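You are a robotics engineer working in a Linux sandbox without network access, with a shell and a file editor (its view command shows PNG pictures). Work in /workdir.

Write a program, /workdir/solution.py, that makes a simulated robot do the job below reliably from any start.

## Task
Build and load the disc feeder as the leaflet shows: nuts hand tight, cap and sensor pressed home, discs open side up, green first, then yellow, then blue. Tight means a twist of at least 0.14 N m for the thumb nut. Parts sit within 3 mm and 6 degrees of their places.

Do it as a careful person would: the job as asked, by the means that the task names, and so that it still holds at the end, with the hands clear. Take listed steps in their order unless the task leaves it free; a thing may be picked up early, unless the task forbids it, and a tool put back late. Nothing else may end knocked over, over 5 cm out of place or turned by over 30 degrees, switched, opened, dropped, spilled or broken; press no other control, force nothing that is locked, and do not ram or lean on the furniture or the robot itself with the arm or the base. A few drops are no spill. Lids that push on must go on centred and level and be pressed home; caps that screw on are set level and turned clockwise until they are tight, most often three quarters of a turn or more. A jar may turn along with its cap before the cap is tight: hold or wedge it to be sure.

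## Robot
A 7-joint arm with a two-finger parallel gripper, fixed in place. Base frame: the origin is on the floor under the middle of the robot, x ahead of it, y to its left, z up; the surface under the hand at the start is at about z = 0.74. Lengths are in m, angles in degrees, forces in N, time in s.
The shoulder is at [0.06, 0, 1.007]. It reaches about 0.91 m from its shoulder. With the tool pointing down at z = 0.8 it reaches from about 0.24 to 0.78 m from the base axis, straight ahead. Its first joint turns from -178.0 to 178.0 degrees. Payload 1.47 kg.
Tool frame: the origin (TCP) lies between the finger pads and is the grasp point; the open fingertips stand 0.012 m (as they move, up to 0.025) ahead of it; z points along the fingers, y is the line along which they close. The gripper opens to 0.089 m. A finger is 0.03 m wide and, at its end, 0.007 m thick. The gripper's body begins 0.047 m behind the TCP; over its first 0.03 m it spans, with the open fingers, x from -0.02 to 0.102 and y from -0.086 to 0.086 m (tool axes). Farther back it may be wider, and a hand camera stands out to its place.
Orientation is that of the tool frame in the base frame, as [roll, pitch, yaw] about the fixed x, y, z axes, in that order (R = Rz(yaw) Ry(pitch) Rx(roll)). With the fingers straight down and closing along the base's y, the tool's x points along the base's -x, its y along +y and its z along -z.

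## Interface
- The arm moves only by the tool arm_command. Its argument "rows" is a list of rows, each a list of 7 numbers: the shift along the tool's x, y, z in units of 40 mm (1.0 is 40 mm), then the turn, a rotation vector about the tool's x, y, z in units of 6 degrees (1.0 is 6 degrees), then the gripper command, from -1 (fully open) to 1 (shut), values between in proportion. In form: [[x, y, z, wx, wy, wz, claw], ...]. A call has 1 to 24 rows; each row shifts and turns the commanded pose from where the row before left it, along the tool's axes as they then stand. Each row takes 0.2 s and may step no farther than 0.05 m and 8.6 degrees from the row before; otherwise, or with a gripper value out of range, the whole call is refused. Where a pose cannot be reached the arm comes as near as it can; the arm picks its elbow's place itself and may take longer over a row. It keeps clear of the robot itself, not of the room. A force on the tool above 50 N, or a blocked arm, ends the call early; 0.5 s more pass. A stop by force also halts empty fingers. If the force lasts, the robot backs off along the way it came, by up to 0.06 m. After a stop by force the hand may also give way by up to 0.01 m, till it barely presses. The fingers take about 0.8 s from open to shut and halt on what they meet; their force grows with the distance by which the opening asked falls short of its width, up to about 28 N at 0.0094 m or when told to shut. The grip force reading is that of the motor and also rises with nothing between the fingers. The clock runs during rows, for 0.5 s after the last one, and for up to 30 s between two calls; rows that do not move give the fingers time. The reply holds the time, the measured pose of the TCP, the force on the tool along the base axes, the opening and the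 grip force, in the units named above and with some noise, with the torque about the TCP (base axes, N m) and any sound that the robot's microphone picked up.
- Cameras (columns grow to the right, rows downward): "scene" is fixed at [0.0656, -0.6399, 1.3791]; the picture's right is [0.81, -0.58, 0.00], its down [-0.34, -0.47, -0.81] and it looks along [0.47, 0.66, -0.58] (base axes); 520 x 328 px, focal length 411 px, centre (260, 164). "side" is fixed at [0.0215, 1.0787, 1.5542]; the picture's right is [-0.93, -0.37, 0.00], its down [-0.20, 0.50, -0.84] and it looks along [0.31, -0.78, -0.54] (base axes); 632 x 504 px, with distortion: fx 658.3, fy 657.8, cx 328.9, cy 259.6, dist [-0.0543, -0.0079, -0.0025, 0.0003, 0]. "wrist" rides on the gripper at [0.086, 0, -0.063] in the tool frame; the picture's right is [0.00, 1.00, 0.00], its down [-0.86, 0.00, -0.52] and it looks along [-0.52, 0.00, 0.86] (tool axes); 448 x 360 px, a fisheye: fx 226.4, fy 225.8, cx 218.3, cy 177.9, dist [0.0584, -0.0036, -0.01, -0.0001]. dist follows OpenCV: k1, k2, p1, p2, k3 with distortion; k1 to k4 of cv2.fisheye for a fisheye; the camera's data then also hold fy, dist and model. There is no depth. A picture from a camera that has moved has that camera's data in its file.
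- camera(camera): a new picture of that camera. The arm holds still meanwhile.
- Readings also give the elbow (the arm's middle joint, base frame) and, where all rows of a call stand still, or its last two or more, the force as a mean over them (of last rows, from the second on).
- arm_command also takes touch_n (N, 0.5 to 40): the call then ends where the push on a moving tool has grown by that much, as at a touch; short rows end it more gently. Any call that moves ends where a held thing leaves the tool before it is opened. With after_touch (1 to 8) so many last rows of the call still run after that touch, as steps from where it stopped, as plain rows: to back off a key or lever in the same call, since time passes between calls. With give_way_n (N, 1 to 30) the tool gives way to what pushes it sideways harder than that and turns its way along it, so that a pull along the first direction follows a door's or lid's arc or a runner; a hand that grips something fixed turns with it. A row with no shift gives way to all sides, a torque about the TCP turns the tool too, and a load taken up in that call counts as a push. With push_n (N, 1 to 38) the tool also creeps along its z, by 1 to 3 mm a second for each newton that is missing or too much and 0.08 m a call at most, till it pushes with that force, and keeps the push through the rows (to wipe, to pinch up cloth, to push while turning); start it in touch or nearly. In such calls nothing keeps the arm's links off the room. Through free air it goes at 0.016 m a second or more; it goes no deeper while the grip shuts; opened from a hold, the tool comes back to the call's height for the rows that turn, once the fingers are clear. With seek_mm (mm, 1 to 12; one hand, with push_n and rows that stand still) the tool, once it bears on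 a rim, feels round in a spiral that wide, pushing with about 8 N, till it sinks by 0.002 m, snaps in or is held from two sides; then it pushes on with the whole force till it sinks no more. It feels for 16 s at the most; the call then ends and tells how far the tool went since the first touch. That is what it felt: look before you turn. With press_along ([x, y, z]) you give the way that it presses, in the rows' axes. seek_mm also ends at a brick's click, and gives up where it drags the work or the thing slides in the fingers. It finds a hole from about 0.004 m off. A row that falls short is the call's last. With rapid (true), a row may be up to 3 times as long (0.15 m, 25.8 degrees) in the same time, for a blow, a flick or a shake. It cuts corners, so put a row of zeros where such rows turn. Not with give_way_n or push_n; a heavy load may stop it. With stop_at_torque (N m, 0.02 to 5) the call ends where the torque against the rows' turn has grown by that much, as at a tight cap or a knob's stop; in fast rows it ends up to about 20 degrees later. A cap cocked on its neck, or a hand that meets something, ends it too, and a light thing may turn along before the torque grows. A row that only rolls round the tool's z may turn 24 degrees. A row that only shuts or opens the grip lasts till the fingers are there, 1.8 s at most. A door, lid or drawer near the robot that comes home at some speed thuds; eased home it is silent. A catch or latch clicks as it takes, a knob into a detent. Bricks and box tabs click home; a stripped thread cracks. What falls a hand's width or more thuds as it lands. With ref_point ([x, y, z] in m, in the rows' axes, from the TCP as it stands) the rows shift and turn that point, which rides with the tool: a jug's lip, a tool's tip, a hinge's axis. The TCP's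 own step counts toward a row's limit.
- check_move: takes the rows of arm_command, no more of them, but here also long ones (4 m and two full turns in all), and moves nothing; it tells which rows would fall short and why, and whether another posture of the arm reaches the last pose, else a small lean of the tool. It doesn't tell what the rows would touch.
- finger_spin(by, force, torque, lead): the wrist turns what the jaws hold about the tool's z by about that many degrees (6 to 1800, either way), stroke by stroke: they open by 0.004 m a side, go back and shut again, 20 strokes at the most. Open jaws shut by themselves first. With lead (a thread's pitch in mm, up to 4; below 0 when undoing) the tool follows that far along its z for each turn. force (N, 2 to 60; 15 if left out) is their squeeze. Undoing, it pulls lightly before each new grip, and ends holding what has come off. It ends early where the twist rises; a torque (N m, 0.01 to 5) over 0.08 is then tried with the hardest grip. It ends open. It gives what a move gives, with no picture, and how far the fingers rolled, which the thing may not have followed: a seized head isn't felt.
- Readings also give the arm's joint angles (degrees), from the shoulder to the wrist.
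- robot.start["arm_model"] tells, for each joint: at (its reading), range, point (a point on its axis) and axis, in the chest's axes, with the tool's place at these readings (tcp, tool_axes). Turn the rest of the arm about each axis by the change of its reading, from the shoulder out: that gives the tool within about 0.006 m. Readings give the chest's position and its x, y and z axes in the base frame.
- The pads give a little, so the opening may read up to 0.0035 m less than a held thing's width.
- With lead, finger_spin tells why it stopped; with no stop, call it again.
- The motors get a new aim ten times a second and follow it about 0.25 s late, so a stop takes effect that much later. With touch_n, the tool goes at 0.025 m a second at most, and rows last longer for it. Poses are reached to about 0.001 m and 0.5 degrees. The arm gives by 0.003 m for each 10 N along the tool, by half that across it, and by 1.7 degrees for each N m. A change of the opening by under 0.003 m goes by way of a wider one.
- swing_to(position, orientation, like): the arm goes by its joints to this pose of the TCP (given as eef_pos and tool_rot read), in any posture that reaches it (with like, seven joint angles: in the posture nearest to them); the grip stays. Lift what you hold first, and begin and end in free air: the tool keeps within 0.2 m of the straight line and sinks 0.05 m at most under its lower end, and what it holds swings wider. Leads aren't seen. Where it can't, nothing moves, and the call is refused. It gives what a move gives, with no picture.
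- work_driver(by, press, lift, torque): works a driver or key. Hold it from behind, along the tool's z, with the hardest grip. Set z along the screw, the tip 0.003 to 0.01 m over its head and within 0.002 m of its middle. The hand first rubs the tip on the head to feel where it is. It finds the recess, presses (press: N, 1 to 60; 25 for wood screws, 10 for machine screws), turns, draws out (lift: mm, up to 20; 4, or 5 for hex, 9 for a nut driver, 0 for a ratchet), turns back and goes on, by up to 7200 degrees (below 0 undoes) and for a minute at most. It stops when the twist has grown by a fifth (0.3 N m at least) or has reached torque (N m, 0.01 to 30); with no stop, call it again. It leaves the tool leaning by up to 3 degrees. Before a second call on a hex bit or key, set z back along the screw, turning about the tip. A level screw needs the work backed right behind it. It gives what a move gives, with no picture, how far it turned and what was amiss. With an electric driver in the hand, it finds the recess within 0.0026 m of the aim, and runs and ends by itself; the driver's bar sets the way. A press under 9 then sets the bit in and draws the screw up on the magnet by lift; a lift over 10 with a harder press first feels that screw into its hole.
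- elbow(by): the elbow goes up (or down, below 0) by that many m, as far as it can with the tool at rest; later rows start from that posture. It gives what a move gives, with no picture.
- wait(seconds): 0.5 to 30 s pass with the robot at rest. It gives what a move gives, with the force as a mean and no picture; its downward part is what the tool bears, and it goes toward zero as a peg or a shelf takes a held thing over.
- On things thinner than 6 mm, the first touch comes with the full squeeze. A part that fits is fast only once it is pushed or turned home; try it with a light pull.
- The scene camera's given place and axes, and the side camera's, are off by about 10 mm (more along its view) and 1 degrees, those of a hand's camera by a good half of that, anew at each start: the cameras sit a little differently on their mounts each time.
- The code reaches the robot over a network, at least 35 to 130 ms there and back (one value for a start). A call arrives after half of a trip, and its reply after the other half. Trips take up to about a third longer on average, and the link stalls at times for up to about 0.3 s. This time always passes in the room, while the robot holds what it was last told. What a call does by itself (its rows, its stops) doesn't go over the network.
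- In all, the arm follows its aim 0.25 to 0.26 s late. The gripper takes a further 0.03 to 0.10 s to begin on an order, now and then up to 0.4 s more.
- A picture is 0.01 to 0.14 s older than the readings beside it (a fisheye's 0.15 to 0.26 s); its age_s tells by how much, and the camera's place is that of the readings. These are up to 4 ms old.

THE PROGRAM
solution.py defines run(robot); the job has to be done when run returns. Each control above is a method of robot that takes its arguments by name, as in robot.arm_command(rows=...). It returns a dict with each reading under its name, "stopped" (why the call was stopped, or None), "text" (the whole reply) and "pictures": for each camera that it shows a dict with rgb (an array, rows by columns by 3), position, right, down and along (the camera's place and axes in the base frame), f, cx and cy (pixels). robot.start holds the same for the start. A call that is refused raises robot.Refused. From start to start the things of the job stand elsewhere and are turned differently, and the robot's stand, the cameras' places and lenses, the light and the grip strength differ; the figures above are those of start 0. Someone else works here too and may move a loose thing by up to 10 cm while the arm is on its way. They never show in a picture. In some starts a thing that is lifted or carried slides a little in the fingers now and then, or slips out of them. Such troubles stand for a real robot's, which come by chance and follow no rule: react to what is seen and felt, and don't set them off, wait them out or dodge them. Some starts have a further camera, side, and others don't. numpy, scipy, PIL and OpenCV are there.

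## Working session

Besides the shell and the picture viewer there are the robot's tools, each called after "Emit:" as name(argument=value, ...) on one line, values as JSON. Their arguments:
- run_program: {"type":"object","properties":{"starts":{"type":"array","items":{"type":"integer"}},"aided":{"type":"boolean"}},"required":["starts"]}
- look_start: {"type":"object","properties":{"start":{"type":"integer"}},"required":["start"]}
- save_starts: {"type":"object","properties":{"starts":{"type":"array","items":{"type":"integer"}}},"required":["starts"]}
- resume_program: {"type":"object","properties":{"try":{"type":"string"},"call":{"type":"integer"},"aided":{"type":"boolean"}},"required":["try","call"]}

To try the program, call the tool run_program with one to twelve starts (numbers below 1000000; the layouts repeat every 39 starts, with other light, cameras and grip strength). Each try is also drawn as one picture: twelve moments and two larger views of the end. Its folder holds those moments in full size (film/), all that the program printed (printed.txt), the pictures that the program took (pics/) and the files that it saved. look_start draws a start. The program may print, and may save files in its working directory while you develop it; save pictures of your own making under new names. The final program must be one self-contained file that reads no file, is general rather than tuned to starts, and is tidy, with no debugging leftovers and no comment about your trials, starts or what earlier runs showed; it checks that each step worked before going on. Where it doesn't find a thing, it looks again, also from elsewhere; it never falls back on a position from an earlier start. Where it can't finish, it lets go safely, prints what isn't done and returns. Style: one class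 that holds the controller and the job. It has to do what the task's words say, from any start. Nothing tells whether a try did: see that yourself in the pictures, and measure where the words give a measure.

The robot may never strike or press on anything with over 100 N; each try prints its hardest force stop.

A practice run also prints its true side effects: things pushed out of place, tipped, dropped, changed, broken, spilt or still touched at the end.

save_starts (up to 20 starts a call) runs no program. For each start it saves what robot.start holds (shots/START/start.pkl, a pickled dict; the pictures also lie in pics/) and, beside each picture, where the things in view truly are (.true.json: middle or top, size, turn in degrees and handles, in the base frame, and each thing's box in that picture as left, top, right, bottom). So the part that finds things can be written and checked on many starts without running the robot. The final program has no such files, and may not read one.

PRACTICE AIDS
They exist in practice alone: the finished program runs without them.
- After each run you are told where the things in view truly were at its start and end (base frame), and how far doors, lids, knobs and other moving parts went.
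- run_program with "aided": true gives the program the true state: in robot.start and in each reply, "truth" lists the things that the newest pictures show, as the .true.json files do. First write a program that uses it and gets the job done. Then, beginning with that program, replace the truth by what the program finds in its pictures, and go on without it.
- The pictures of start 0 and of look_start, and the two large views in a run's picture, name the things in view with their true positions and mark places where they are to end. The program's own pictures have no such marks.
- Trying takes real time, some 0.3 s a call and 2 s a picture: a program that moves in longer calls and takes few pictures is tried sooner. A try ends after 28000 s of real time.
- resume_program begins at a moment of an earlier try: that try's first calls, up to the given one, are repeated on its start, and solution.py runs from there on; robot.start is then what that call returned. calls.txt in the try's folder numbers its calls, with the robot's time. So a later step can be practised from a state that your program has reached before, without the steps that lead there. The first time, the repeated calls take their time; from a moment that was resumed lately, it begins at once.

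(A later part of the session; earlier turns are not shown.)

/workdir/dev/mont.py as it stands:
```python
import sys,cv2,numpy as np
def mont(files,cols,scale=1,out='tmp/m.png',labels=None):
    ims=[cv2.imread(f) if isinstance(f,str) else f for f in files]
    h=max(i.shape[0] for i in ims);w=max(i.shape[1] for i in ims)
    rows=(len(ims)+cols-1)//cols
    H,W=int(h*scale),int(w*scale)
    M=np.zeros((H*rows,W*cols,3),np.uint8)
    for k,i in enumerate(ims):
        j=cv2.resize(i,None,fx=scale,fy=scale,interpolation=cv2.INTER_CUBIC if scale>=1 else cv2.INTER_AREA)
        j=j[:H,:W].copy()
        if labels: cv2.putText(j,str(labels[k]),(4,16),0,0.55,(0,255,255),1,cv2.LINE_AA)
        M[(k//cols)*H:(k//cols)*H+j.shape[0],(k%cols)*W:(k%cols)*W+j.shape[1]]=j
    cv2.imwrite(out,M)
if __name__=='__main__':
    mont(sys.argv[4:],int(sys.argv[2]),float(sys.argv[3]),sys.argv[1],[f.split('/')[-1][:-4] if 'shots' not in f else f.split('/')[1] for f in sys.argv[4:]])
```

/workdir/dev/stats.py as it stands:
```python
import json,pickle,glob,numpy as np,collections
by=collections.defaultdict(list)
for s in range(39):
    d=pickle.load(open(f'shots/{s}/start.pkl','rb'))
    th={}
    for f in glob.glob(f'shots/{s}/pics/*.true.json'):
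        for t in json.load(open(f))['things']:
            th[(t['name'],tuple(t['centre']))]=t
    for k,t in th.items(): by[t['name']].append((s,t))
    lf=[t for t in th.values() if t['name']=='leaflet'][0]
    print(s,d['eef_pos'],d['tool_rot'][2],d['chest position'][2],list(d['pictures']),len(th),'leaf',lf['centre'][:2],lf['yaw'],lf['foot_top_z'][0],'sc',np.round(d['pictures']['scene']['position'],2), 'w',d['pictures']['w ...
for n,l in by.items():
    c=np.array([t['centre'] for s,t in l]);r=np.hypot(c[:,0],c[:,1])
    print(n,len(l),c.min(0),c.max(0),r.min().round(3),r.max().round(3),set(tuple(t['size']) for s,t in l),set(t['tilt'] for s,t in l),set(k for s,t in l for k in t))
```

```bash
cd /workdir; sed -i "s/    lf=\[t for t in th.values() if t\['name'\]=='leaflet'\]\[0\]/    lf=([t for t in th.values() if t['name']=='leaflet'] or [dict(centre=[0,0],yaw=None,foot_top_z=[0])])[0]/" dev/stats.py; python3 dev/stats.py
```

```text
0 [0.4517, 0.1013, 1.0123] 180.0 1.007 ['scene', 'wrist', 'side'] 14 leaf [0.768, 0.163] -96.0 0.74 sc [ 0.07 -0.64  1.38] w 226.4 (360, 448)
1 [0.4239, 0.3248, 1.0173] 180.0 1.0069 ['scene', 'wrist', 'side'] 14 leaf [0.734, 0.056] -82.0 0.74 sc [-0.24  0.56  1.38] w 226.4 (360, 448)
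2 [0.4914, -0.0522, 1.0308] 180.0 1.007 ['scene', 'wrist', 'side'] 14 leaf [0.744, -0.275] -83.0 0.74 sc [0.11 0.39 1.38] w 226.4 (360, 448)
3 [0.397, 0.1913, 1.1081] -180.0 1.0069 ['scene', 'wrist', 'side'] 12 leaf [0, 0] None 0 sc [-0.23  0.48  1.59] w 226.4 (360, 448)
4 [-0.1312, 0.3691, 1.0546] 179.9 1.0068 ['scene', 'wrist', 'side'] 13 leaf [0, 0] None 0 sc [ 0.62 -0.21  1.86] w 226.4 (360, 448)
5 [0.4294, 0.2368, 1.0126] 180.0 1.0069 ['scene', 'wrist', 'side'] 12 leaf [0, 0] None 0 sc [-0.44  0.75  1.47] w 226.4 (360, 448)
6 [0.3779, 0.1024, 1.1125] -180.0 1.007 ['scene', 'wrist', 'side'] 11 leaf [0, 0] None 0 sc [-0.32  0.5   1.4 ] w 226.4 (360, 448)
7 [0.0719, 0.3698, 1.0623] 180.0 1.007 ['scene', 'wrist', 'side'] 12 leaf [0, 0] None 0 sc [ 0.72 -0.44  1.39] w 226.4 (360, 448)
8 [0.2575, 0.296, 1.058] -180.0 1.0069 ['scene', 'wrist', 'side'] 12 leaf [0, 0] None 0 sc [-0.62  0.63  1.58] w 226.4 (360, 448)
9 [0.0988, 0.399, 1.0787] -180.0 1.007 ['scene', 'wrist', 'side'] 12 leaf [0, 0] None 0 sc [ 0.59 -0.12  1.66] w 226.4 (360, 448)
10 [0.4139, 0.1394, 1.0049] 180.0 1.0071 ['scene', 'wrist', 'side'] 12 leaf [0, 0] None 0 sc [-0.32  0.67  1.49] w 226.4 (360, 448)
11 [0.439, 0.031, 1.0885] -180.0 1.007 ['scene', 'wrist', 'side'] 12 leaf [0, 0] None 0 sc [-0.35  0.59  1.45] w 226.4 (360, 448)
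12 [0.2325, 0.4488, 1.0625] -180.0 1.0071 ['scene', 'wrist', 'side'] 13 leaf [0, 0] None 0 sc [ 0.77 -0.59  1.38] w 226.4 (360, 448)
13 [0.3931, 0.2442, 1.0472] -180.0 1.0071 ['scene', 'wrist', 'side'] 13 leaf [0.568, 0.513] -42.0 0.74 sc [-0.3   0.31  1.59] w 226.4 (360, 448)
14 [0.2422, 0.4388, 1.0069] 180.0 1.007 ['scene', 'wrist', 'side'] 14 leaf [0.632, 0.49] -35.0 0.74 sc [ 0.67 -0.41  1.6 ] w 226.4 (360, 448)
15 [0.407, -0.1518, 1.0972] 180.0 1.0068 ['scene', 'wrist', 'side'] 12 leaf [0, 0] None 0 sc [-0.08  0.64  1.45] w 226.4 (360, 448)
16 [0.3791, 0.0984, 1.1058] 180.0 1.0069 ['scene', 'wrist', 'side'] 12 leaf [0, 0] None 0 sc [-0.03  0.5   1.57] w 226.4 (360, 448)
17 [0.2121, -0.2977, 1.0606] -180.0 1.0068 ['scene', 'wrist', 'side'] 12 leaf [0, 0] None 0 sc [0.44 0.24 1.62] w 226.4 (360, 448)
18 [0.0213, 0.505, 1.0265] -180.0 1.0071 ['scene', 'wrist', 'side'] 13 leaf [0, 0] None 0 sc [ 0.44 -0.31  1.92] w 226.4 (360, 448)
19 [0.2627, 0.304, 1.0914] -180.0 1.0067 ['scene', 'wrist', 'side'] 11 leaf [0, 0] None 0 sc [ 0.72 -0.36  1.38] w 226.4 (360, 448)
20 [0.3508, 0.2513, 1.1024] -180.0 1.0068 ['scene', 'wrist', 'side'] 11 leaf [0, 0] None 0 sc [-0.24  0.38  1.52] w 226.4 (360, 448)
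21 [0.161, 0.3804, 1.085] 180.0 1.0071 ['scene', 'wrist', 'side'] 12 leaf [0, 0] None 0 sc [ 0.61 -0.38  1.38] w 226.4 (360, 448)
22 [0.3212, 0.3166, 1.0034] 180.0 1.0069 ['scene', 'wrist', 'side'] 13 leaf [0.645, 0.531] -51.0 0.74 sc [-0.3   0.47  1.43] w 226.4 (360, 448)
23 [0.0414, 0.4249, 1.0477] 180.0 1.0068 ['scene', 'wrist', 'side'] 12 leaf [0, 0] None 0 sc [ 0.51 -0.15  1.55] w 226.4 (360, 448)
24 [0.38, 0.1167, 1.0599] -180.0 1.007 ['scene', 'wrist', 'side'] 12 leaf [0, 0] None 0 sc [0.08 0.68 1.47] w 226.4 (360, 448)
25 [0.412, 0.211, 1.0521] 180.0 1.0069 ['scene', 'wrist', 'side'] 12 leaf [0, 0] None 0 sc [ 0.79 -0.45  1.63] w 226.4 (360, 448)
26 [0.371, -0.216, 1.0792] -179.9 1.0068 ['scene', 'wrist', 'side'] 12 leaf [0, 0] None 0 sc [0.   0.56 1.49] w 226.4 (360, 448)
27 [0.4751, 0.0683, 1.0227] -180.0 1.007 ['scene', 'wrist', 'side'] 13 leaf [0.74, 0.06] -102.0 0.74 sc [0.06 0.86 1.42] w 226.4 (360, 448)
28 [0.4664, 0.2598, 1.1118] -180.0 1.0071 ['scene', 'wrist', 'side'] 13 leaf [0.574, 0.587] -35.0 0.74 sc [ 0.74 -0.32  1.46] w 226.4 (360, 448)
29 [0.389, 0.366, 1.0524] 180.0 1.007 ['scene', 'wrist', 'side'] 14 leaf [0.598, 0.536] -43.0 0.74 sc [-0.33  0.63  1.53] w 226.4 (360, 448)
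30 [0.4203, -0.1104, 1.0517] -180.0 1.0071 ['scene', 'wrist', 'side'] 14 leaf [0.793, -0.061] -76.0 0.74 sc [ 0.02 -0.72  1.36] w 226.4 (360, 448)
31 [0.3834, -0.0799, 1.1123] -180.0 1.007 ['scene', 'wrist', 'side'] 12 leaf [0, 0] None 0 sc [0.02 0.74 1.95] w 226.4 (360, 448)
32 [0.3568, 0.2949, 1.0879] -180.0 1.0071 ['scene', 'wrist', 'side'] 13 leaf [0.638, 0.48] -54.0 0.74 sc [-0.26  0.44  1.5 ] w 226.4 (360, 448)
33 [0.2448, 0.4703, 1.0592] -180.0 1.0069 ['scene', 'wrist', 'side'] 13 leaf [0, 0] None 0 sc [ 0.49 -0.26  1.61] w 226.4 (360, 448)
34 [0.3849, 0.3142, 1.0121] 180.0 1.007 ['scene', 'wrist', 'side'] 14 leaf [0.703, 0.514] -49.0 0.74 sc [-0.37  0.39  1.36] w 226.4 (360, 448)
35 [0.18, 0.3509, 1.1103] -180.0 1.0069 ['scene', 'wrist', 'side'] 12 leaf [0, 0] None 0 sc [ 0.45 -0.2   1.54] w 226.4 (360, 448)
36 [0.3979, 0.2369, 1.0995] 180.0 1.0069 ['scene', 'wrist', 'side'] 13 leaf [0, 0] None 0 sc [-0.06  0.56  1.42] w 226.4 (360, 448)
37 [0.3986, -0.1402, 1.0785] 180.0 1.0071 ['scene', 'wrist', 'side'] 11 leaf [0, 0] None 0 sc [0.04 0.4  1.65] w 226.4 (360, 448)
38 [0.08, 0.4104, 1.0114] -180.0 1.007 ['scene', 'wrist', 'side'] 13 leaf [0, 0] None 0 sc [ 0.64 -0.43  1.38] w 226.4 (360, 448)
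pusher block 39 [ 0.114 -0.235  0.759] [0.677 0.748 0.763] 0.34 0.847 {(0.066, 0.042, 0.038)} {0} {'box', 'centre', 'yaw', 'foot_top_z', 'size', 'name', 'tilt'}
air cylinder 39 [-0.104 -0.173  0.757] [0.691 0.754 0.761] 0.293 0.87 {(0.133, 0.024, 0.035)} {0, 3} {'box', 'centre', 'yaw', 'foot_top_z', 'size', 'name', 'tilt'}
magazine bridge 39 [ 0.226 -0.635  0.748] [0.797 0.584 0.752] 0.309 0.873 {(0.058, 0.126, 0.016)} {0} {'box', 'centre', 'yaw', 'foot_top_z', 'size', 'name', 'tilt'}
magazine tube 39 [ 0.142 -0.625  0.78 ] [0.811 0.625 0.784] 0.262 0.917 {(0.05, 0.05, 0.08)} {0} {'box', 'centre', 'yaw', 'foot_top_z', 'size', 'name', 'tilt'}
test disc 117 [-0.096 -0.42   0.752] [0.808 0.797 0.756] 0.283 0.885 {(0.04, 0.04, 0.024)} {0} {'box', 'centre', 'yaw', 'foot_top_z', 'size', 'name', 'tilt'}
light sensor 39 [ 0.215 -0.702  0.757] [0.883 0.433 0.761] 0.293 0.895 {(0.032, 0.02, 0.034)} {0} {'box', 'centre', 'yaw', 'foot_top_z', 'size', 'name', 'tilt'}
thumb nut 78 [ 0.236 -0.558  0.746] [0.892 0.668 0.75 ] 0.252 0.894 {(0.022, 0.022, 0.012)} {0} {'box', 'centre', 'yaw', 'foot_top_z', 'size', 'name', 'tilt'}
pivot cap 39 [ 0.024 -0.175  0.748] [0.684 0.716 0.751] 0.273 0.76 {(0.016, 0.016, 0.015)} {0} {'box', 'centre', 'yaw', 'foot_top_z', 'size', 'name', 'tilt'}
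leaflet 12 [ 0.568 -0.275  0.873] [0.793 0.587 0.873] 0.736 0.871 {(0.42, 0.193, 0.265)} {0} {'box', 'centre', 'yaw', 'foot_top_z', 'size', 'name', 'tilt'}
kitting tray 39 [-0.166 -0.6    0.746] [0.649 0.664 0.746] 0.39 0.699 {(0.2, 0.28, 0.012)} {0} {'box', 'centre', 'yaw', 'foot_top_z', 'size', 'name', 'tilt'}
linen tray 9 [-0.405  0.255  0.755] [0.418 0.794 0.755] 0.448 0.796 {(0.22, 0.28, 0.03)} {0} {'box', 'centre', 'yaw', 'foot_top_z', 'size', 'name', 'tilt'}
```

```bash
cd /workdir; cat > dev/lib0.py <<'E'
import numpy as np, cv2, pickle
from scipy.spatial.transform import Rotation as Rot
def rpy(r): return Rot.from_euler('xyz',r,degrees=True).as_matrix()
def Rz(a): return Rot.from_euler('z',a,degrees=True).as_matrix()
def Ry(a): return Rot.from_euler('y',a,degrees=True).as_matrix()
def Rx(a): return Rot.from_euler('x',a,degrees=True).as_matrix()
DOWN=np.diag([-1.,1,-1])
def tool(yaw,tilt=0): return Rz(yaw)@Ry(-tilt)@DOWN
CAM=np.array([0.086,0,-0.063]); CAL=np.array([-0.519,0,0.855])
class Ex:
    def __init__(s,robot):
        s.r=robot; s.last=robot.start; s.grip=-1; s.pics=[]
    @property
    def p(s): return np.array(s.last['eef_pos'])
    @property
    def R(s): return rpy(s.last['tool_rot'])
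    def rows(s,p,R,step=0.04,astep=7.5):
        p0,R0=s.p,s.R
        rv=Rot.from_matrix(R0.T@R).as_rotvec()
        n=int(max(1,np.ceil(np.linalg.norm(p-p0)/step),np.ceil(np.degrees(np.linalg.norm(rv))/astep)))
        out=[];Rc=R0
        for i in range(n):
            out.append([*(Rc.T@(p-p0)/n/0.04),*(np.degrees(rv)/n/6),s.grip])
            Rc=Rc@Rot.from_rotvec(rv/n).as_matrix()
        return [[float(v) for v in r] for r in out]
    def go(s,p,R=None,step=0.04,**k):
        p=np.array(p,float); R=s.R if R is None else R
        rows=s.rows(p,R,step)
        for i in range(0,len(rows),24):
            s.last=s.r.arm_command(rows=rows[i:i+24],**k)
            if s.last['stopped']: print('stopped',s.last['stopped']); break
        print('go',np.round(p,4),'err',np.round((s.p-p)*1e3,1),round(np.degrees(Rot.from_matrix(s.R.T@R).magnitude()),2),'F',s.last['contact_force'],'gap',s.last['finger_gap'],'t',s.last['time_s'])
        return s.last
    def setgrip(s,g,n=1):
        s.grip=g; s.last=s.r.arm_command(rows=[[0,0,0,0,0,0,g]]*n); print('grip',g,s.last['finger_gap'],s.last['grasp_force'])
    def look(s,target,dist,yaw,tilt=0,tag=None):
        R=tool(yaw,tilt); s.go(np.array(target)-R@(CAM+CAL*dist),R); return s.snap(tag)
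    def snap(s,tag=None,cam='wrist'):
        r=s.r.camera(camera=cam); pic=dict(r['pictures'][cam]); pic['tag']=tag; pic['eef']=r.get('eef_pos'); pic['rot']=r.get('tool_rot'); pic['truth']=r.get('truth'); pic['gap']=r.get('finger_gap')
        s.pics.append(pic); return r
    def save(s,n='pics.pkl'): pickle.dump(s.pics,open(n,'wb'))
E
cat dev/lib0.py > solution.py; cat >> solution.py <<'E'
def run(robot):
    e=Ex(robot)
    print(robot.start.keys(), [a for a in dir(robot) if a[0]!='_'])
    c=np.array([0.768,0.163,0.873]); u=Rz(-96)@[1,0,0]; b=Rz(-96)@[0,1,0]
    v=b*0.193+np.array([0,0,0.265]); v/=np.linalg.norm(v)
    r=e.go(e.p+[0,0,0.01]); print(r['text'], r.keys(), r['pictures'].keys() if 'pictures' in r else None)
    r=e.look(c,0.3,-6,22); print(r['text'], r.keys())
    for j in (0.075,-0.015,-0.105):
        for i in (-0.135,0,0.135):
            e.look(c+u*i+v*j,0.135,-6,15)
    e.go([0.5,0.1,1.0],tool(0))
    for y in (0.17,0.07,-0.03):
        e.look([0.475,y,0.76],0.2,0,0)
        e.look([0.475,y,0.76],0.18,0,-25)
    e.go([0.5,0.1,1.0],tool(0))
    e.save()
E
```

```text
(no output)
```

Emit:
run_program(starts=[0], aided=true)

```text
start 0: the program ran to its end; ended at 33 s after 35 calls; force stops 0; side effects: none; picture: runs/003_start0/film.png
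truly, at the start (base frame, m): pusher block middle [0.323, 0.208, 0.759], turned 25.0 degrees; air cylinder middle [0.463, 0.369, 0.761], turned 82.0 degrees; magazine bridge middle [0.309, 0.017, 0.748], turned -19.0 degrees; magazine tube middle [0.409, -0.274, 0.784], turned 112.0 degrees; test disc middle [0.605, 0.03, 0.752], turned -84.0 degrees; test disc middle [0.357, 0.125, 0.752], turned 89.0 degrees; test disc middle [0.599, 0.109, 0.752], turned -145.0 degrees; light sensor middle [0.435, -0.197, 0.761], turned -83.0 degrees; thumb nut middle [0.708, -0.183, 0.746], turned 17.0 degrees; thumb nut middle [0.271, -0.2, 0.746], turned -77.0 degrees; pivot cap middle [0.31, 0.116, 0.748], turned -128.0 degrees; leaflet middle [0.768, 0.163, 0.873], turned -96.0 degrees; kitting tray middle [0.448, 0.365, 0.746], turned -95.0 degrees; kitting tray middle [0.448, -0.22, 0.746], turned -90.0 degrees
truly, at the end (base frame, m): pusher block middle [0.323, 0.208, 0.759], turned 25.0 degrees; air cylinder middle [0.463, 0.369, 0.761], turned 82.0 degrees; magazine bridge middle [0.309, 0.017, 0.748], turned -19.0 degrees; magazine tube middle [0.409, -0.274, 0.784], turned 112.0 degrees; test disc middle [0.605, 0.03, 0.752], turned -84.0 degrees; test disc middle [0.357, 0.125, 0.752], turned 89.0 degrees; test disc middle [0.599, 0.109, 0.752], turned -145.0 degrees; light sensor middle [0.435, -0.197, 0.761], turned -83.0 degrees; thumb nut middle [0.708, -0.183, 0.746], turned 17.0 degrees; thumb nut middle [0.271, -0.2, 0.746], turned -77.0 degrees; pivot cap middle [0.31, 0.116, 0.748], turned -128.0 degrees; leaflet middle [0.788, 0.147, 0.873], turned -95.0 degrees; kitting tray middle [0.448, 0.365, 0.746], turned -95.0 degrees; kitting tray middle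 [0.448, -0.22, 0.746], turned -90.0 degrees
 'truth', 'pictures', 'arm_model']) ['Refused', 'start']
go [0.4517 0.1013 1.0223] err [-0.1 -0.4 -0.3] 0.1 F [0.8, -0.3, -0.1] gap 0.0888 t 0.8
time_s: 0.8
eef_pos: [0.4516, 0.1009, 1.022]
tool_rot: [180.0, 0.1, 180.0]
contact_force: [0.8, -0.3, -0.1]
wrist_torque: [0.02, 0.01, -0.01]
finger_gap: 0.0888
grasp_force: 0.1
joint angles: [85.8, -31.9, -57.9, 121.3, -27.2, 78.3, -141.9]
elbow: [0.0922, -0.1356, 1.2724]
joints allow a turn about the tool's z of: [340.0, -60.0]
chest position: [0.0001, 0.0001, 1.007]
chest axes: [[1.0, 0.0, 0.0], [0.0, 1.0, 0.0], [0.0, 0.0, 1.0]] dict_keys(['stopped', 'text', 'time_s', 'eef_pos', 'tool_rot', 'contact_force', 'wrist_torque', 'finger_gap', 'grasp_force', 'joint angles', 'elbow', "joints allow a turn about the tool's z of", 'chest position', 'chest axes', 'truth', 'pictures']) dict_keys([])
go [0.6316 0.1773 1.0263] err [ 0.4 -0.4  0.3] 0.41 F [0.1, 0.1, -0.7] gap 0.0888 t 2.4
taken dict_keys(['stopped', 'text', 'taken', 'truth', 'pictures'])
go [0.8278 0.2925 0.9884] err [-78.8 -45.   14.1] 3.0 F [0.0, 0.4, -0.3] gap 0.0888 t 4.2
go [0.8137 0.1582 0.9884] err [-48.4  65.3  10.3] 2.51 F [0.1, -0.1, -0.1] gap 0.0888 t 5.2
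go [0.7996 0.0239 0.9884] err [-1.6 -0.   1.9] 0.39 F [0.0, 0.7, 0.4] gap 0.0888 t 7.2
go [0.7751 0.298  0.9156] err [  7.4 -91.1  24.6] 0.32 F [0.1, -0.1, 0.6] gap 0.0888 t 9.1
go [0.761  0.1637 0.9156] err [ 0.1 -1.2  0.9] 0.14 F [-0.1, -0.1, -0.6] gap 0.0888 t 10.4
go [0.7469 0.0295 0.9156] err [ 0.9  0.3 -0.2] 0.14 F [-0.2, -0.7, -0.6] gap 0.0888 t 12.0
go [0.7224 0.3035 0.8429] err [ 0.1 -0.  -2.5] 0.32 F [1.2, 0.0, -0.3] gap 0.0888 t 14.4
go [0.7083 0.1693 0.8429] err [-1.4  3.1 -0.9] 0.26 F [0.0, -1.0, 0.0] gap 0.0888 t 16.7
go [0.6942 0.035  0.8429] err [ 1.2 -0.4 -0.2] 0.27 F [0.2, 0.7, 0.3] gap 0.0888 t 19.0
go [0.5 0.1 1. ] err [-0.2 -1.5  0.5] 0.45 F [0.1, 0.0, 0.7] gap 0.0888 t 21.9
go [0.4572 0.17   0.868 ] err [-2.   1.4 -1.7] 0.42 F [0.4, 0.8, 0.2] gap 0.0888 t 23.3
go [0.5067 0.17   0.8455] err [1.1 0.3 0.7] 0.18 F [0.2, 0.6, 0.8] gap 0.0888 t 24.8
go [0.4572 0.07   0.868 ] err [ 0.3 -1.   0. ] 0.52 F [-0.5, 0.1, 0.0] gap 0.0888 t 26.3
go [0.5067 0.07   0.8455] err [-0.3 -0.1  0.1] 0.43 F [0.0, 0.0, 0.4] gap 0.0888 t 27.9
go [ 0.4572 -0.03    0.868 ] err [ 1.  -1.7  0. ] 0.41 F [-0.9, -0.2, -0.2] gap 0.0888 t 29.4
go [ 0.5067 -0.03    0.8455] err [-0.1  0.5 -0.2] 0.51 F [-0.2, 0.3, 0.1] gap 0.0888 t 30.9
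go [0.5 0.1 1. ] err [-0.6  2.  -0.3] 0.1 F [0.4, 0.0, 0.2] gap 0.0888 t 32.9
```

```bash
cd /workdir; ls runs/003_start0 runs/003_start0/pics; head -20 runs/003_start0/calls.txt; python3 - <<'E'
import pickle,cv2,sys
sys.path.insert(0,'dev')
from mont import mont
P=pickle.load(open('runs/003_start0/pics.pkl','rb'))
mont([cv2.rotate(p['rgb'][:,:,::-1],cv2.ROTATE_180) for p in P[1:10]],3,1.4,'tmp/a.png')
mont([p['rgb'][:,:,::-1] for p in P[10:]],3,1.4,'tmp/b.png')
E
```

```text
runs/003_start0:
calls.txt
film
film.png
pics
pics.pkl
printed.txt
solution.py

runs/003_start0/pics:
000_scene.json
000_scene.png
000_side.json
000_side.png
000_wrist.json
000_wrist.png
003_wrist.json
003_wrist.png
005_wrist.json
005_wrist.png
008_wrist.json
008_wrist.png
010_wrist.json
010_wrist.png
012_wrist.json
012_wrist.png
015_wrist.json
015_wrist.png
017_wrist.json
017_wrist.png
019_wrist.json
019_wrist.png
022_wrist.json
022_wrist.png
024_wrist.json
024_wrist.png
028_wrist.json
028_wrist.png
030_wrist.json
030_wrist.png
032_wrist.json
032_wrist.png
035_wrist.json
035_wrist.png
037_wrist.json
037_wrist.png
039_wrist.json
039_wrist.png
1 0.8 s arm_command
2 2.4 s arm_command
3 2.5 s camera
4 4.2 s arm_command
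5 4.3 s camera
6 5.2 s arm_command
7 5.3 s camera
8 7.2 s arm_command
9 7.3 s camera
10 9.1 s arm_command
11 9.2 s camera
12 10.4 s arm_command
13 10.5 s camera
14 12.0 s arm_command
15 12.1 s camera
16 14.4 s arm_command
17 14.5 s camera
18 16.7 s arm_command
19 16.8 s camera
20 19.0 s arm_command
```

View /workdir/tmp/a.png

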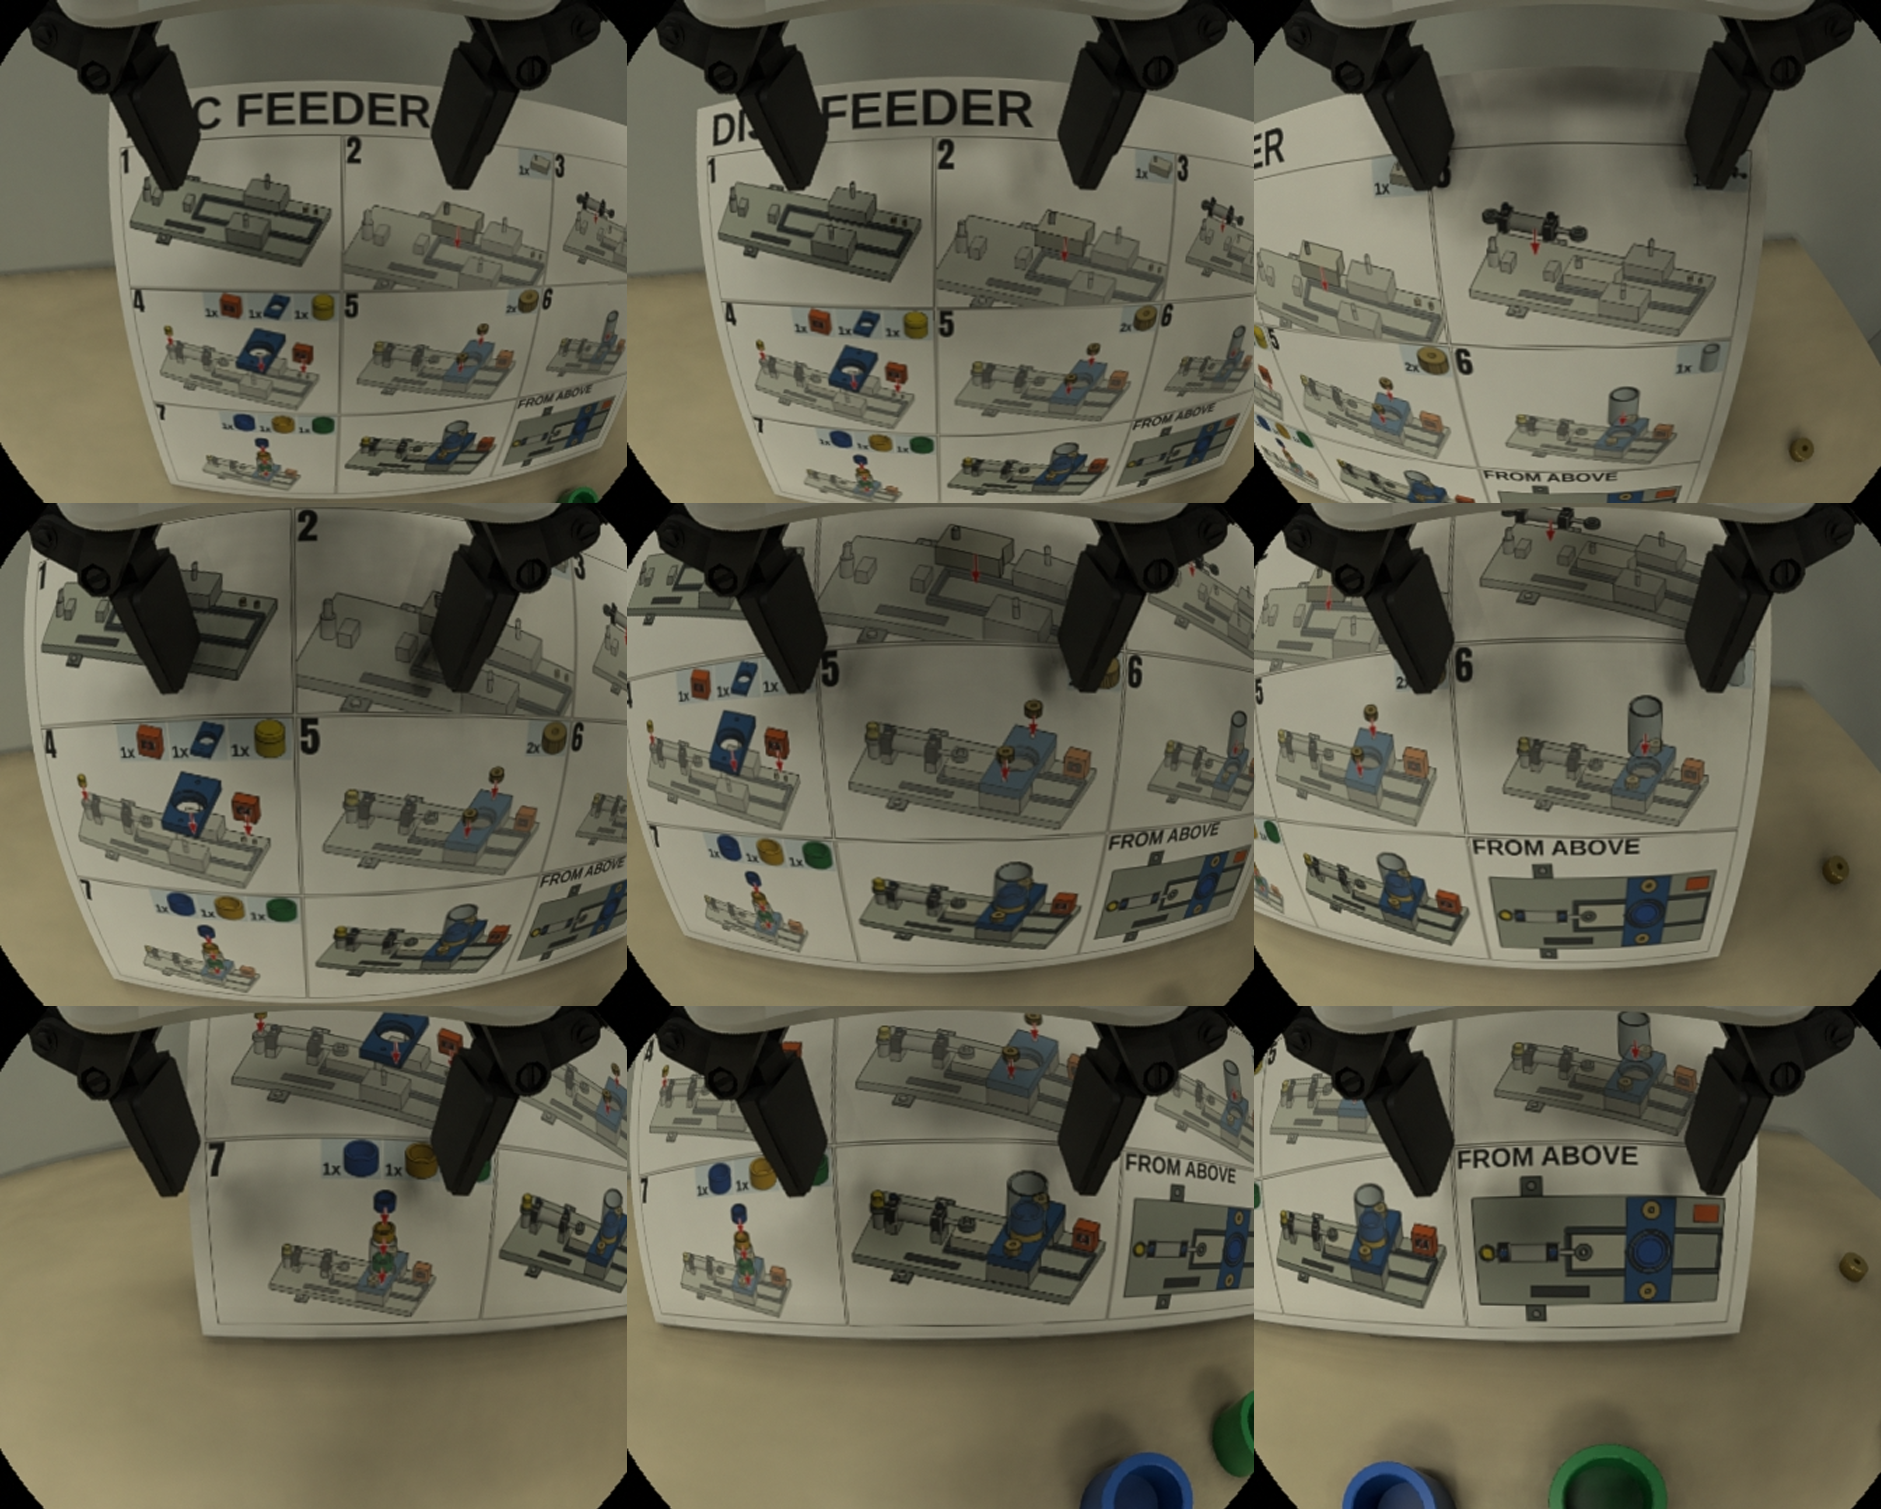

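View /workdir/tmp/b.png

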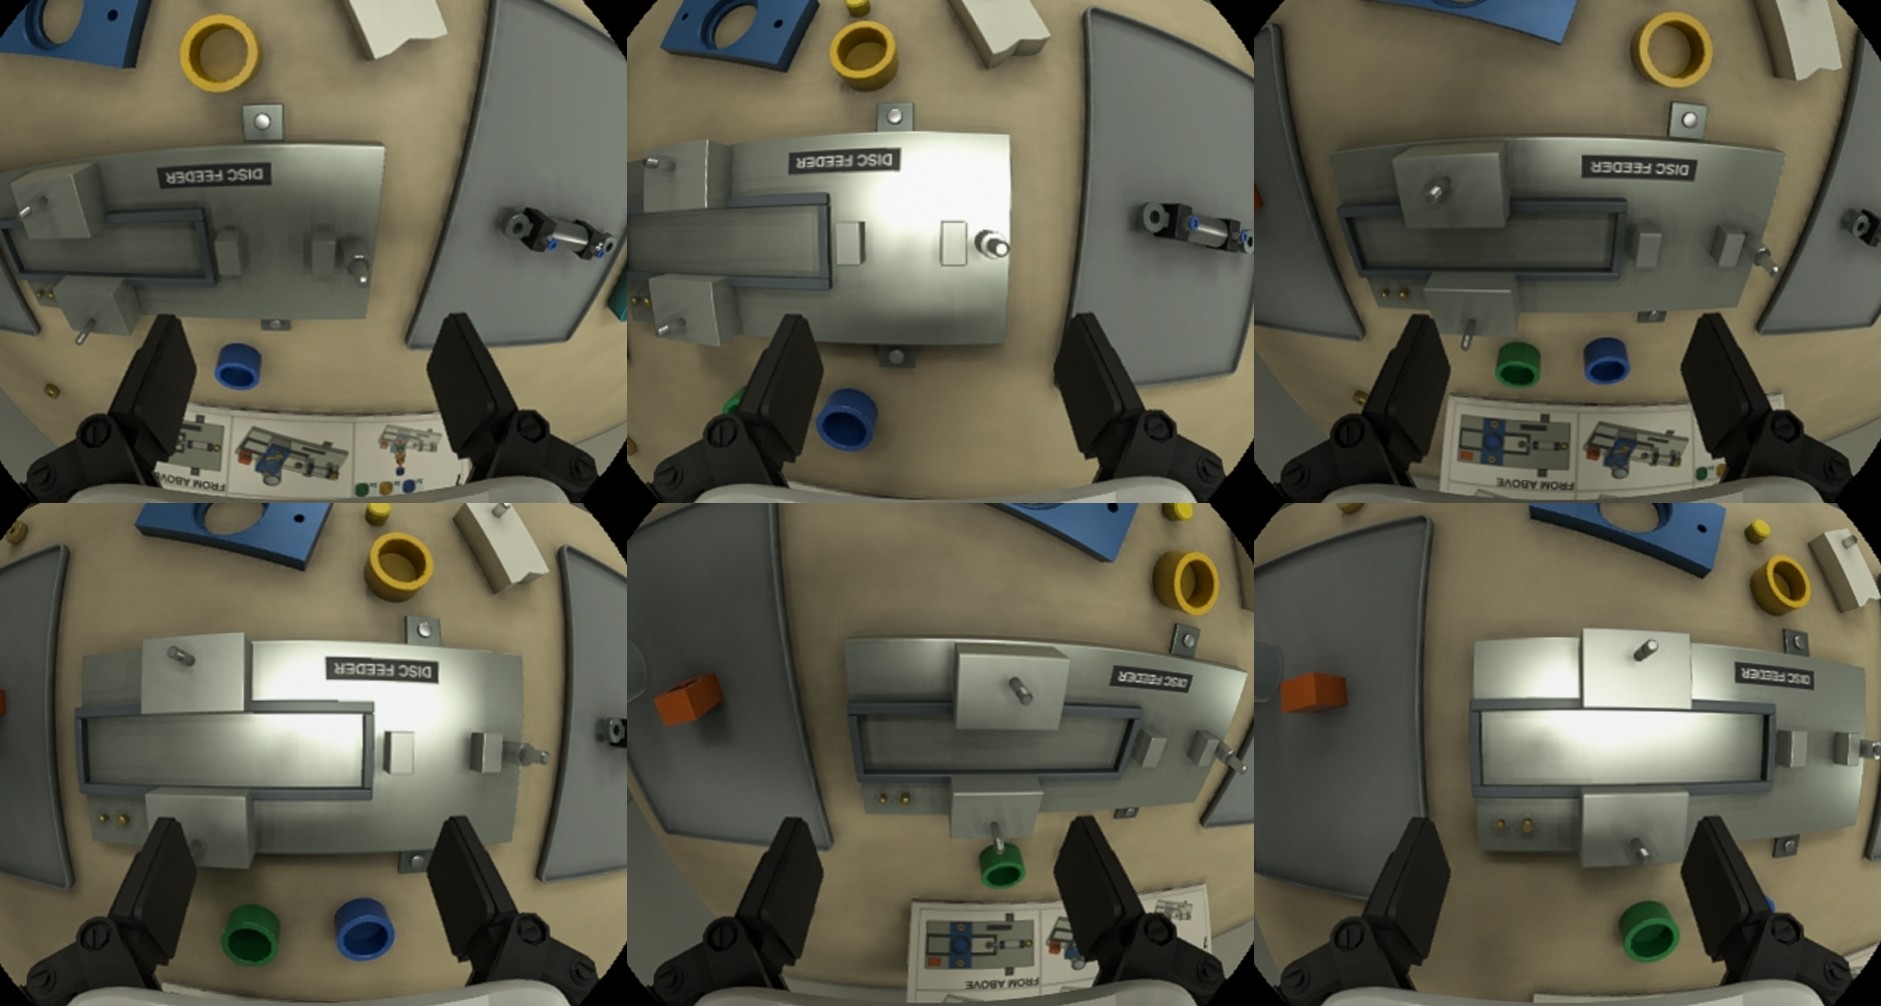

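```bash
cd /workdir; python3 - <<'E'
import pickle,cv2,sys,numpy as np
sys.path.insert(0,'dev')
from mont import mont
P=pickle.load(open('runs/003_start0/pics.pkl','rb'))
def cr(k,x,y,w=150,h=105):
    im=cv2.rotate(P[k]['rgb'][:,:,::-1],cv2.ROTATE_180)
    c=im[y:y+h,x:x+w].astype(float); return np.clip(c*1.7,0,255).astype(np.uint8)
mont([cr(3,155,120),cr(5,150,10),cr(4,50,150,170,120),cr(8,160,105,190,115),cr(9,150,120,190,115),cr(7,185,95,140,130)],2,4,'tmp/a.png')
E
```

```text
(no output)
```

View /workdir/tmp/a.png

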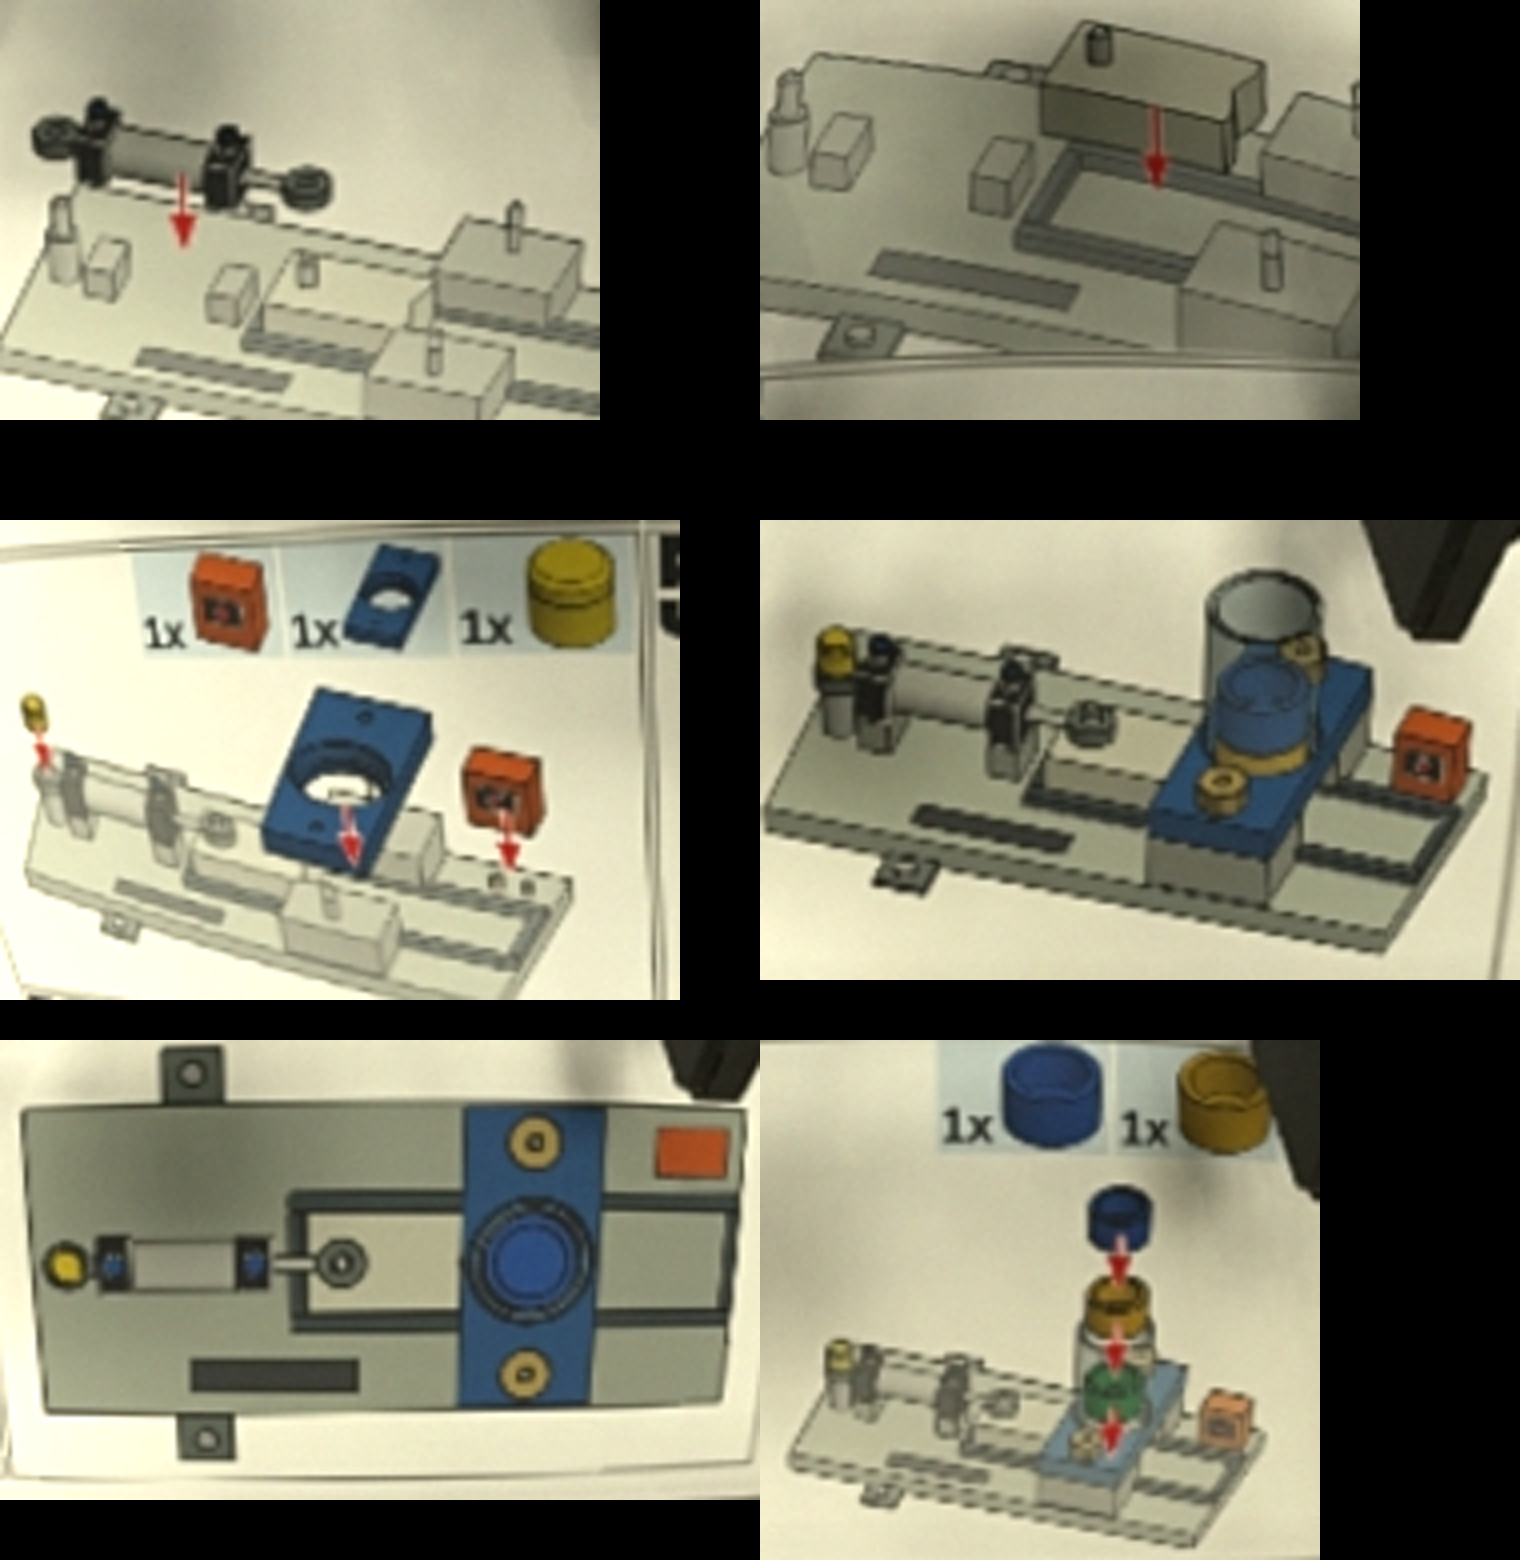

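```bash
cd /workdir
cat dev/lib0.py > solution.py; cat >> solution.py <<'E'
def run(robot):
    e=Ex(robot)
    def show(tag,r):
        e.last=r; print(tag,r['time_s'],r['eef_pos'],r['tool_rot'],r['joint angles'],r['stopped'])
    show('swing',robot.swing_to(position=[0.45,0.1,1.0],orientation=[180,0,0],like=[14,0,0,70,0,70,14]))
    print(e.last['text'])
    Z=[0,0,0,0,0,0,-1]
    for i in range(3): show('zero',robot.arm_command(rows=[Z]))
    show('wait',robot.wait(seconds=1))
    for i in range(3): show('x+1mm',robot.arm_command(rows=[[0.025,0,0,0,0,0,-1]]))
    for i in range(2): show('x-.3mm',robot.arm_command(rows=[[-0.0075,0,0,0,0,0,-1]]))
    for i in range(2):
        show('y+80',robot.arm_command(rows=[[0,1,0,0,0,0,-1]]*2))
        show('wait',robot.wait(seconds=0.5))
        show('y-80',robot.arm_command(rows=[[0,-1,0,0,0,0,-1]]*2+[Z]))
        show('wait',robot.wait(seconds=0.5))
    print(robot.check_move(rows=[[12,0,0,0,0,0,-1]]))
    print(robot.check_move(rows=[[1,0,0,0,0,0,-1]]))
    def look(c,d,yaw,tilt,tag):
        R=tool(yaw,tilt); p=np.array(c)-R@(CAM+CAL*d)
        rows=e.rows(p,R)+[Z]
        for i in range(0,len(rows),24): e.last=robot.arm_command(rows=rows[i:i+24])
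        e.snap(tag); print(tag,yaw,tilt,np.round((e.p-p)*1e3,1),e.last['joint angles'],e.last['stopped'])
    for yaw,tilt,y,d in [(180,0,0.07,0.26),(180,-20,0.0,0.2),(180,0,0.0,0.18),(180,20,0.0,0.25),(135,0,0.0,0.19),(90,0,0,0.2),(90,-25,0,0.19),(90,0,0.07,0.27),(45,0,0.0,0.19),(45,0,0.15,0.18),(90,0,0.16,0.18),(135,-10,0.16,0.17),(180,0,0.16,0.18),(180,20,0.16,0.24),(225,0,0.16,0.18),(270,0,0.16,0.18),(270,-25,0.15,0.18),(270,0,0.07,0.27),(270,0,0.0,0.19),(315,0,0,0.2),(225,0,0,0.19)]:
        look([0.475,y,0.765],d,yaw,tilt,'base')
    for name,c in [('bridge',[0.309,0.017,0.75]),('cap',[0.33,0.12,0.75]),('pusher',[0.323,0.208,0.76]),('cyl',[0.463,0.369,0.76]),('sensor',[0.435,-0.197,0.76]),('nut',[0.271,-0.2,0.745]),('tube',[0.409,-0.274,0.8])]:
        az=np.degrees(np.arctan2(c[1],c[0]-0.06))
        e.go([*e.p[:2],0.95]); e.go([c[0],c[1],0.95],tool(az+180))
        for dy,tilt,d in [(180,-15,0.16),(90,0,0.17),(180,10,0.2),(270,0,0.17)]:
            look(c,d+(0.04 if name in('sensor','nut') else 0),az+dy,tilt,name)
    e.go([*e.p[:2],1.0]); e.go([0.45,0.1,1.0],tool(180))
    for g in (-0.75,-0.5,-0.25,0,0.25,0.5,0.75,0.9,1):
        e.setgrip(g,3); e.snap('grip')
    e.save()
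E
```

```text
(no output)
```

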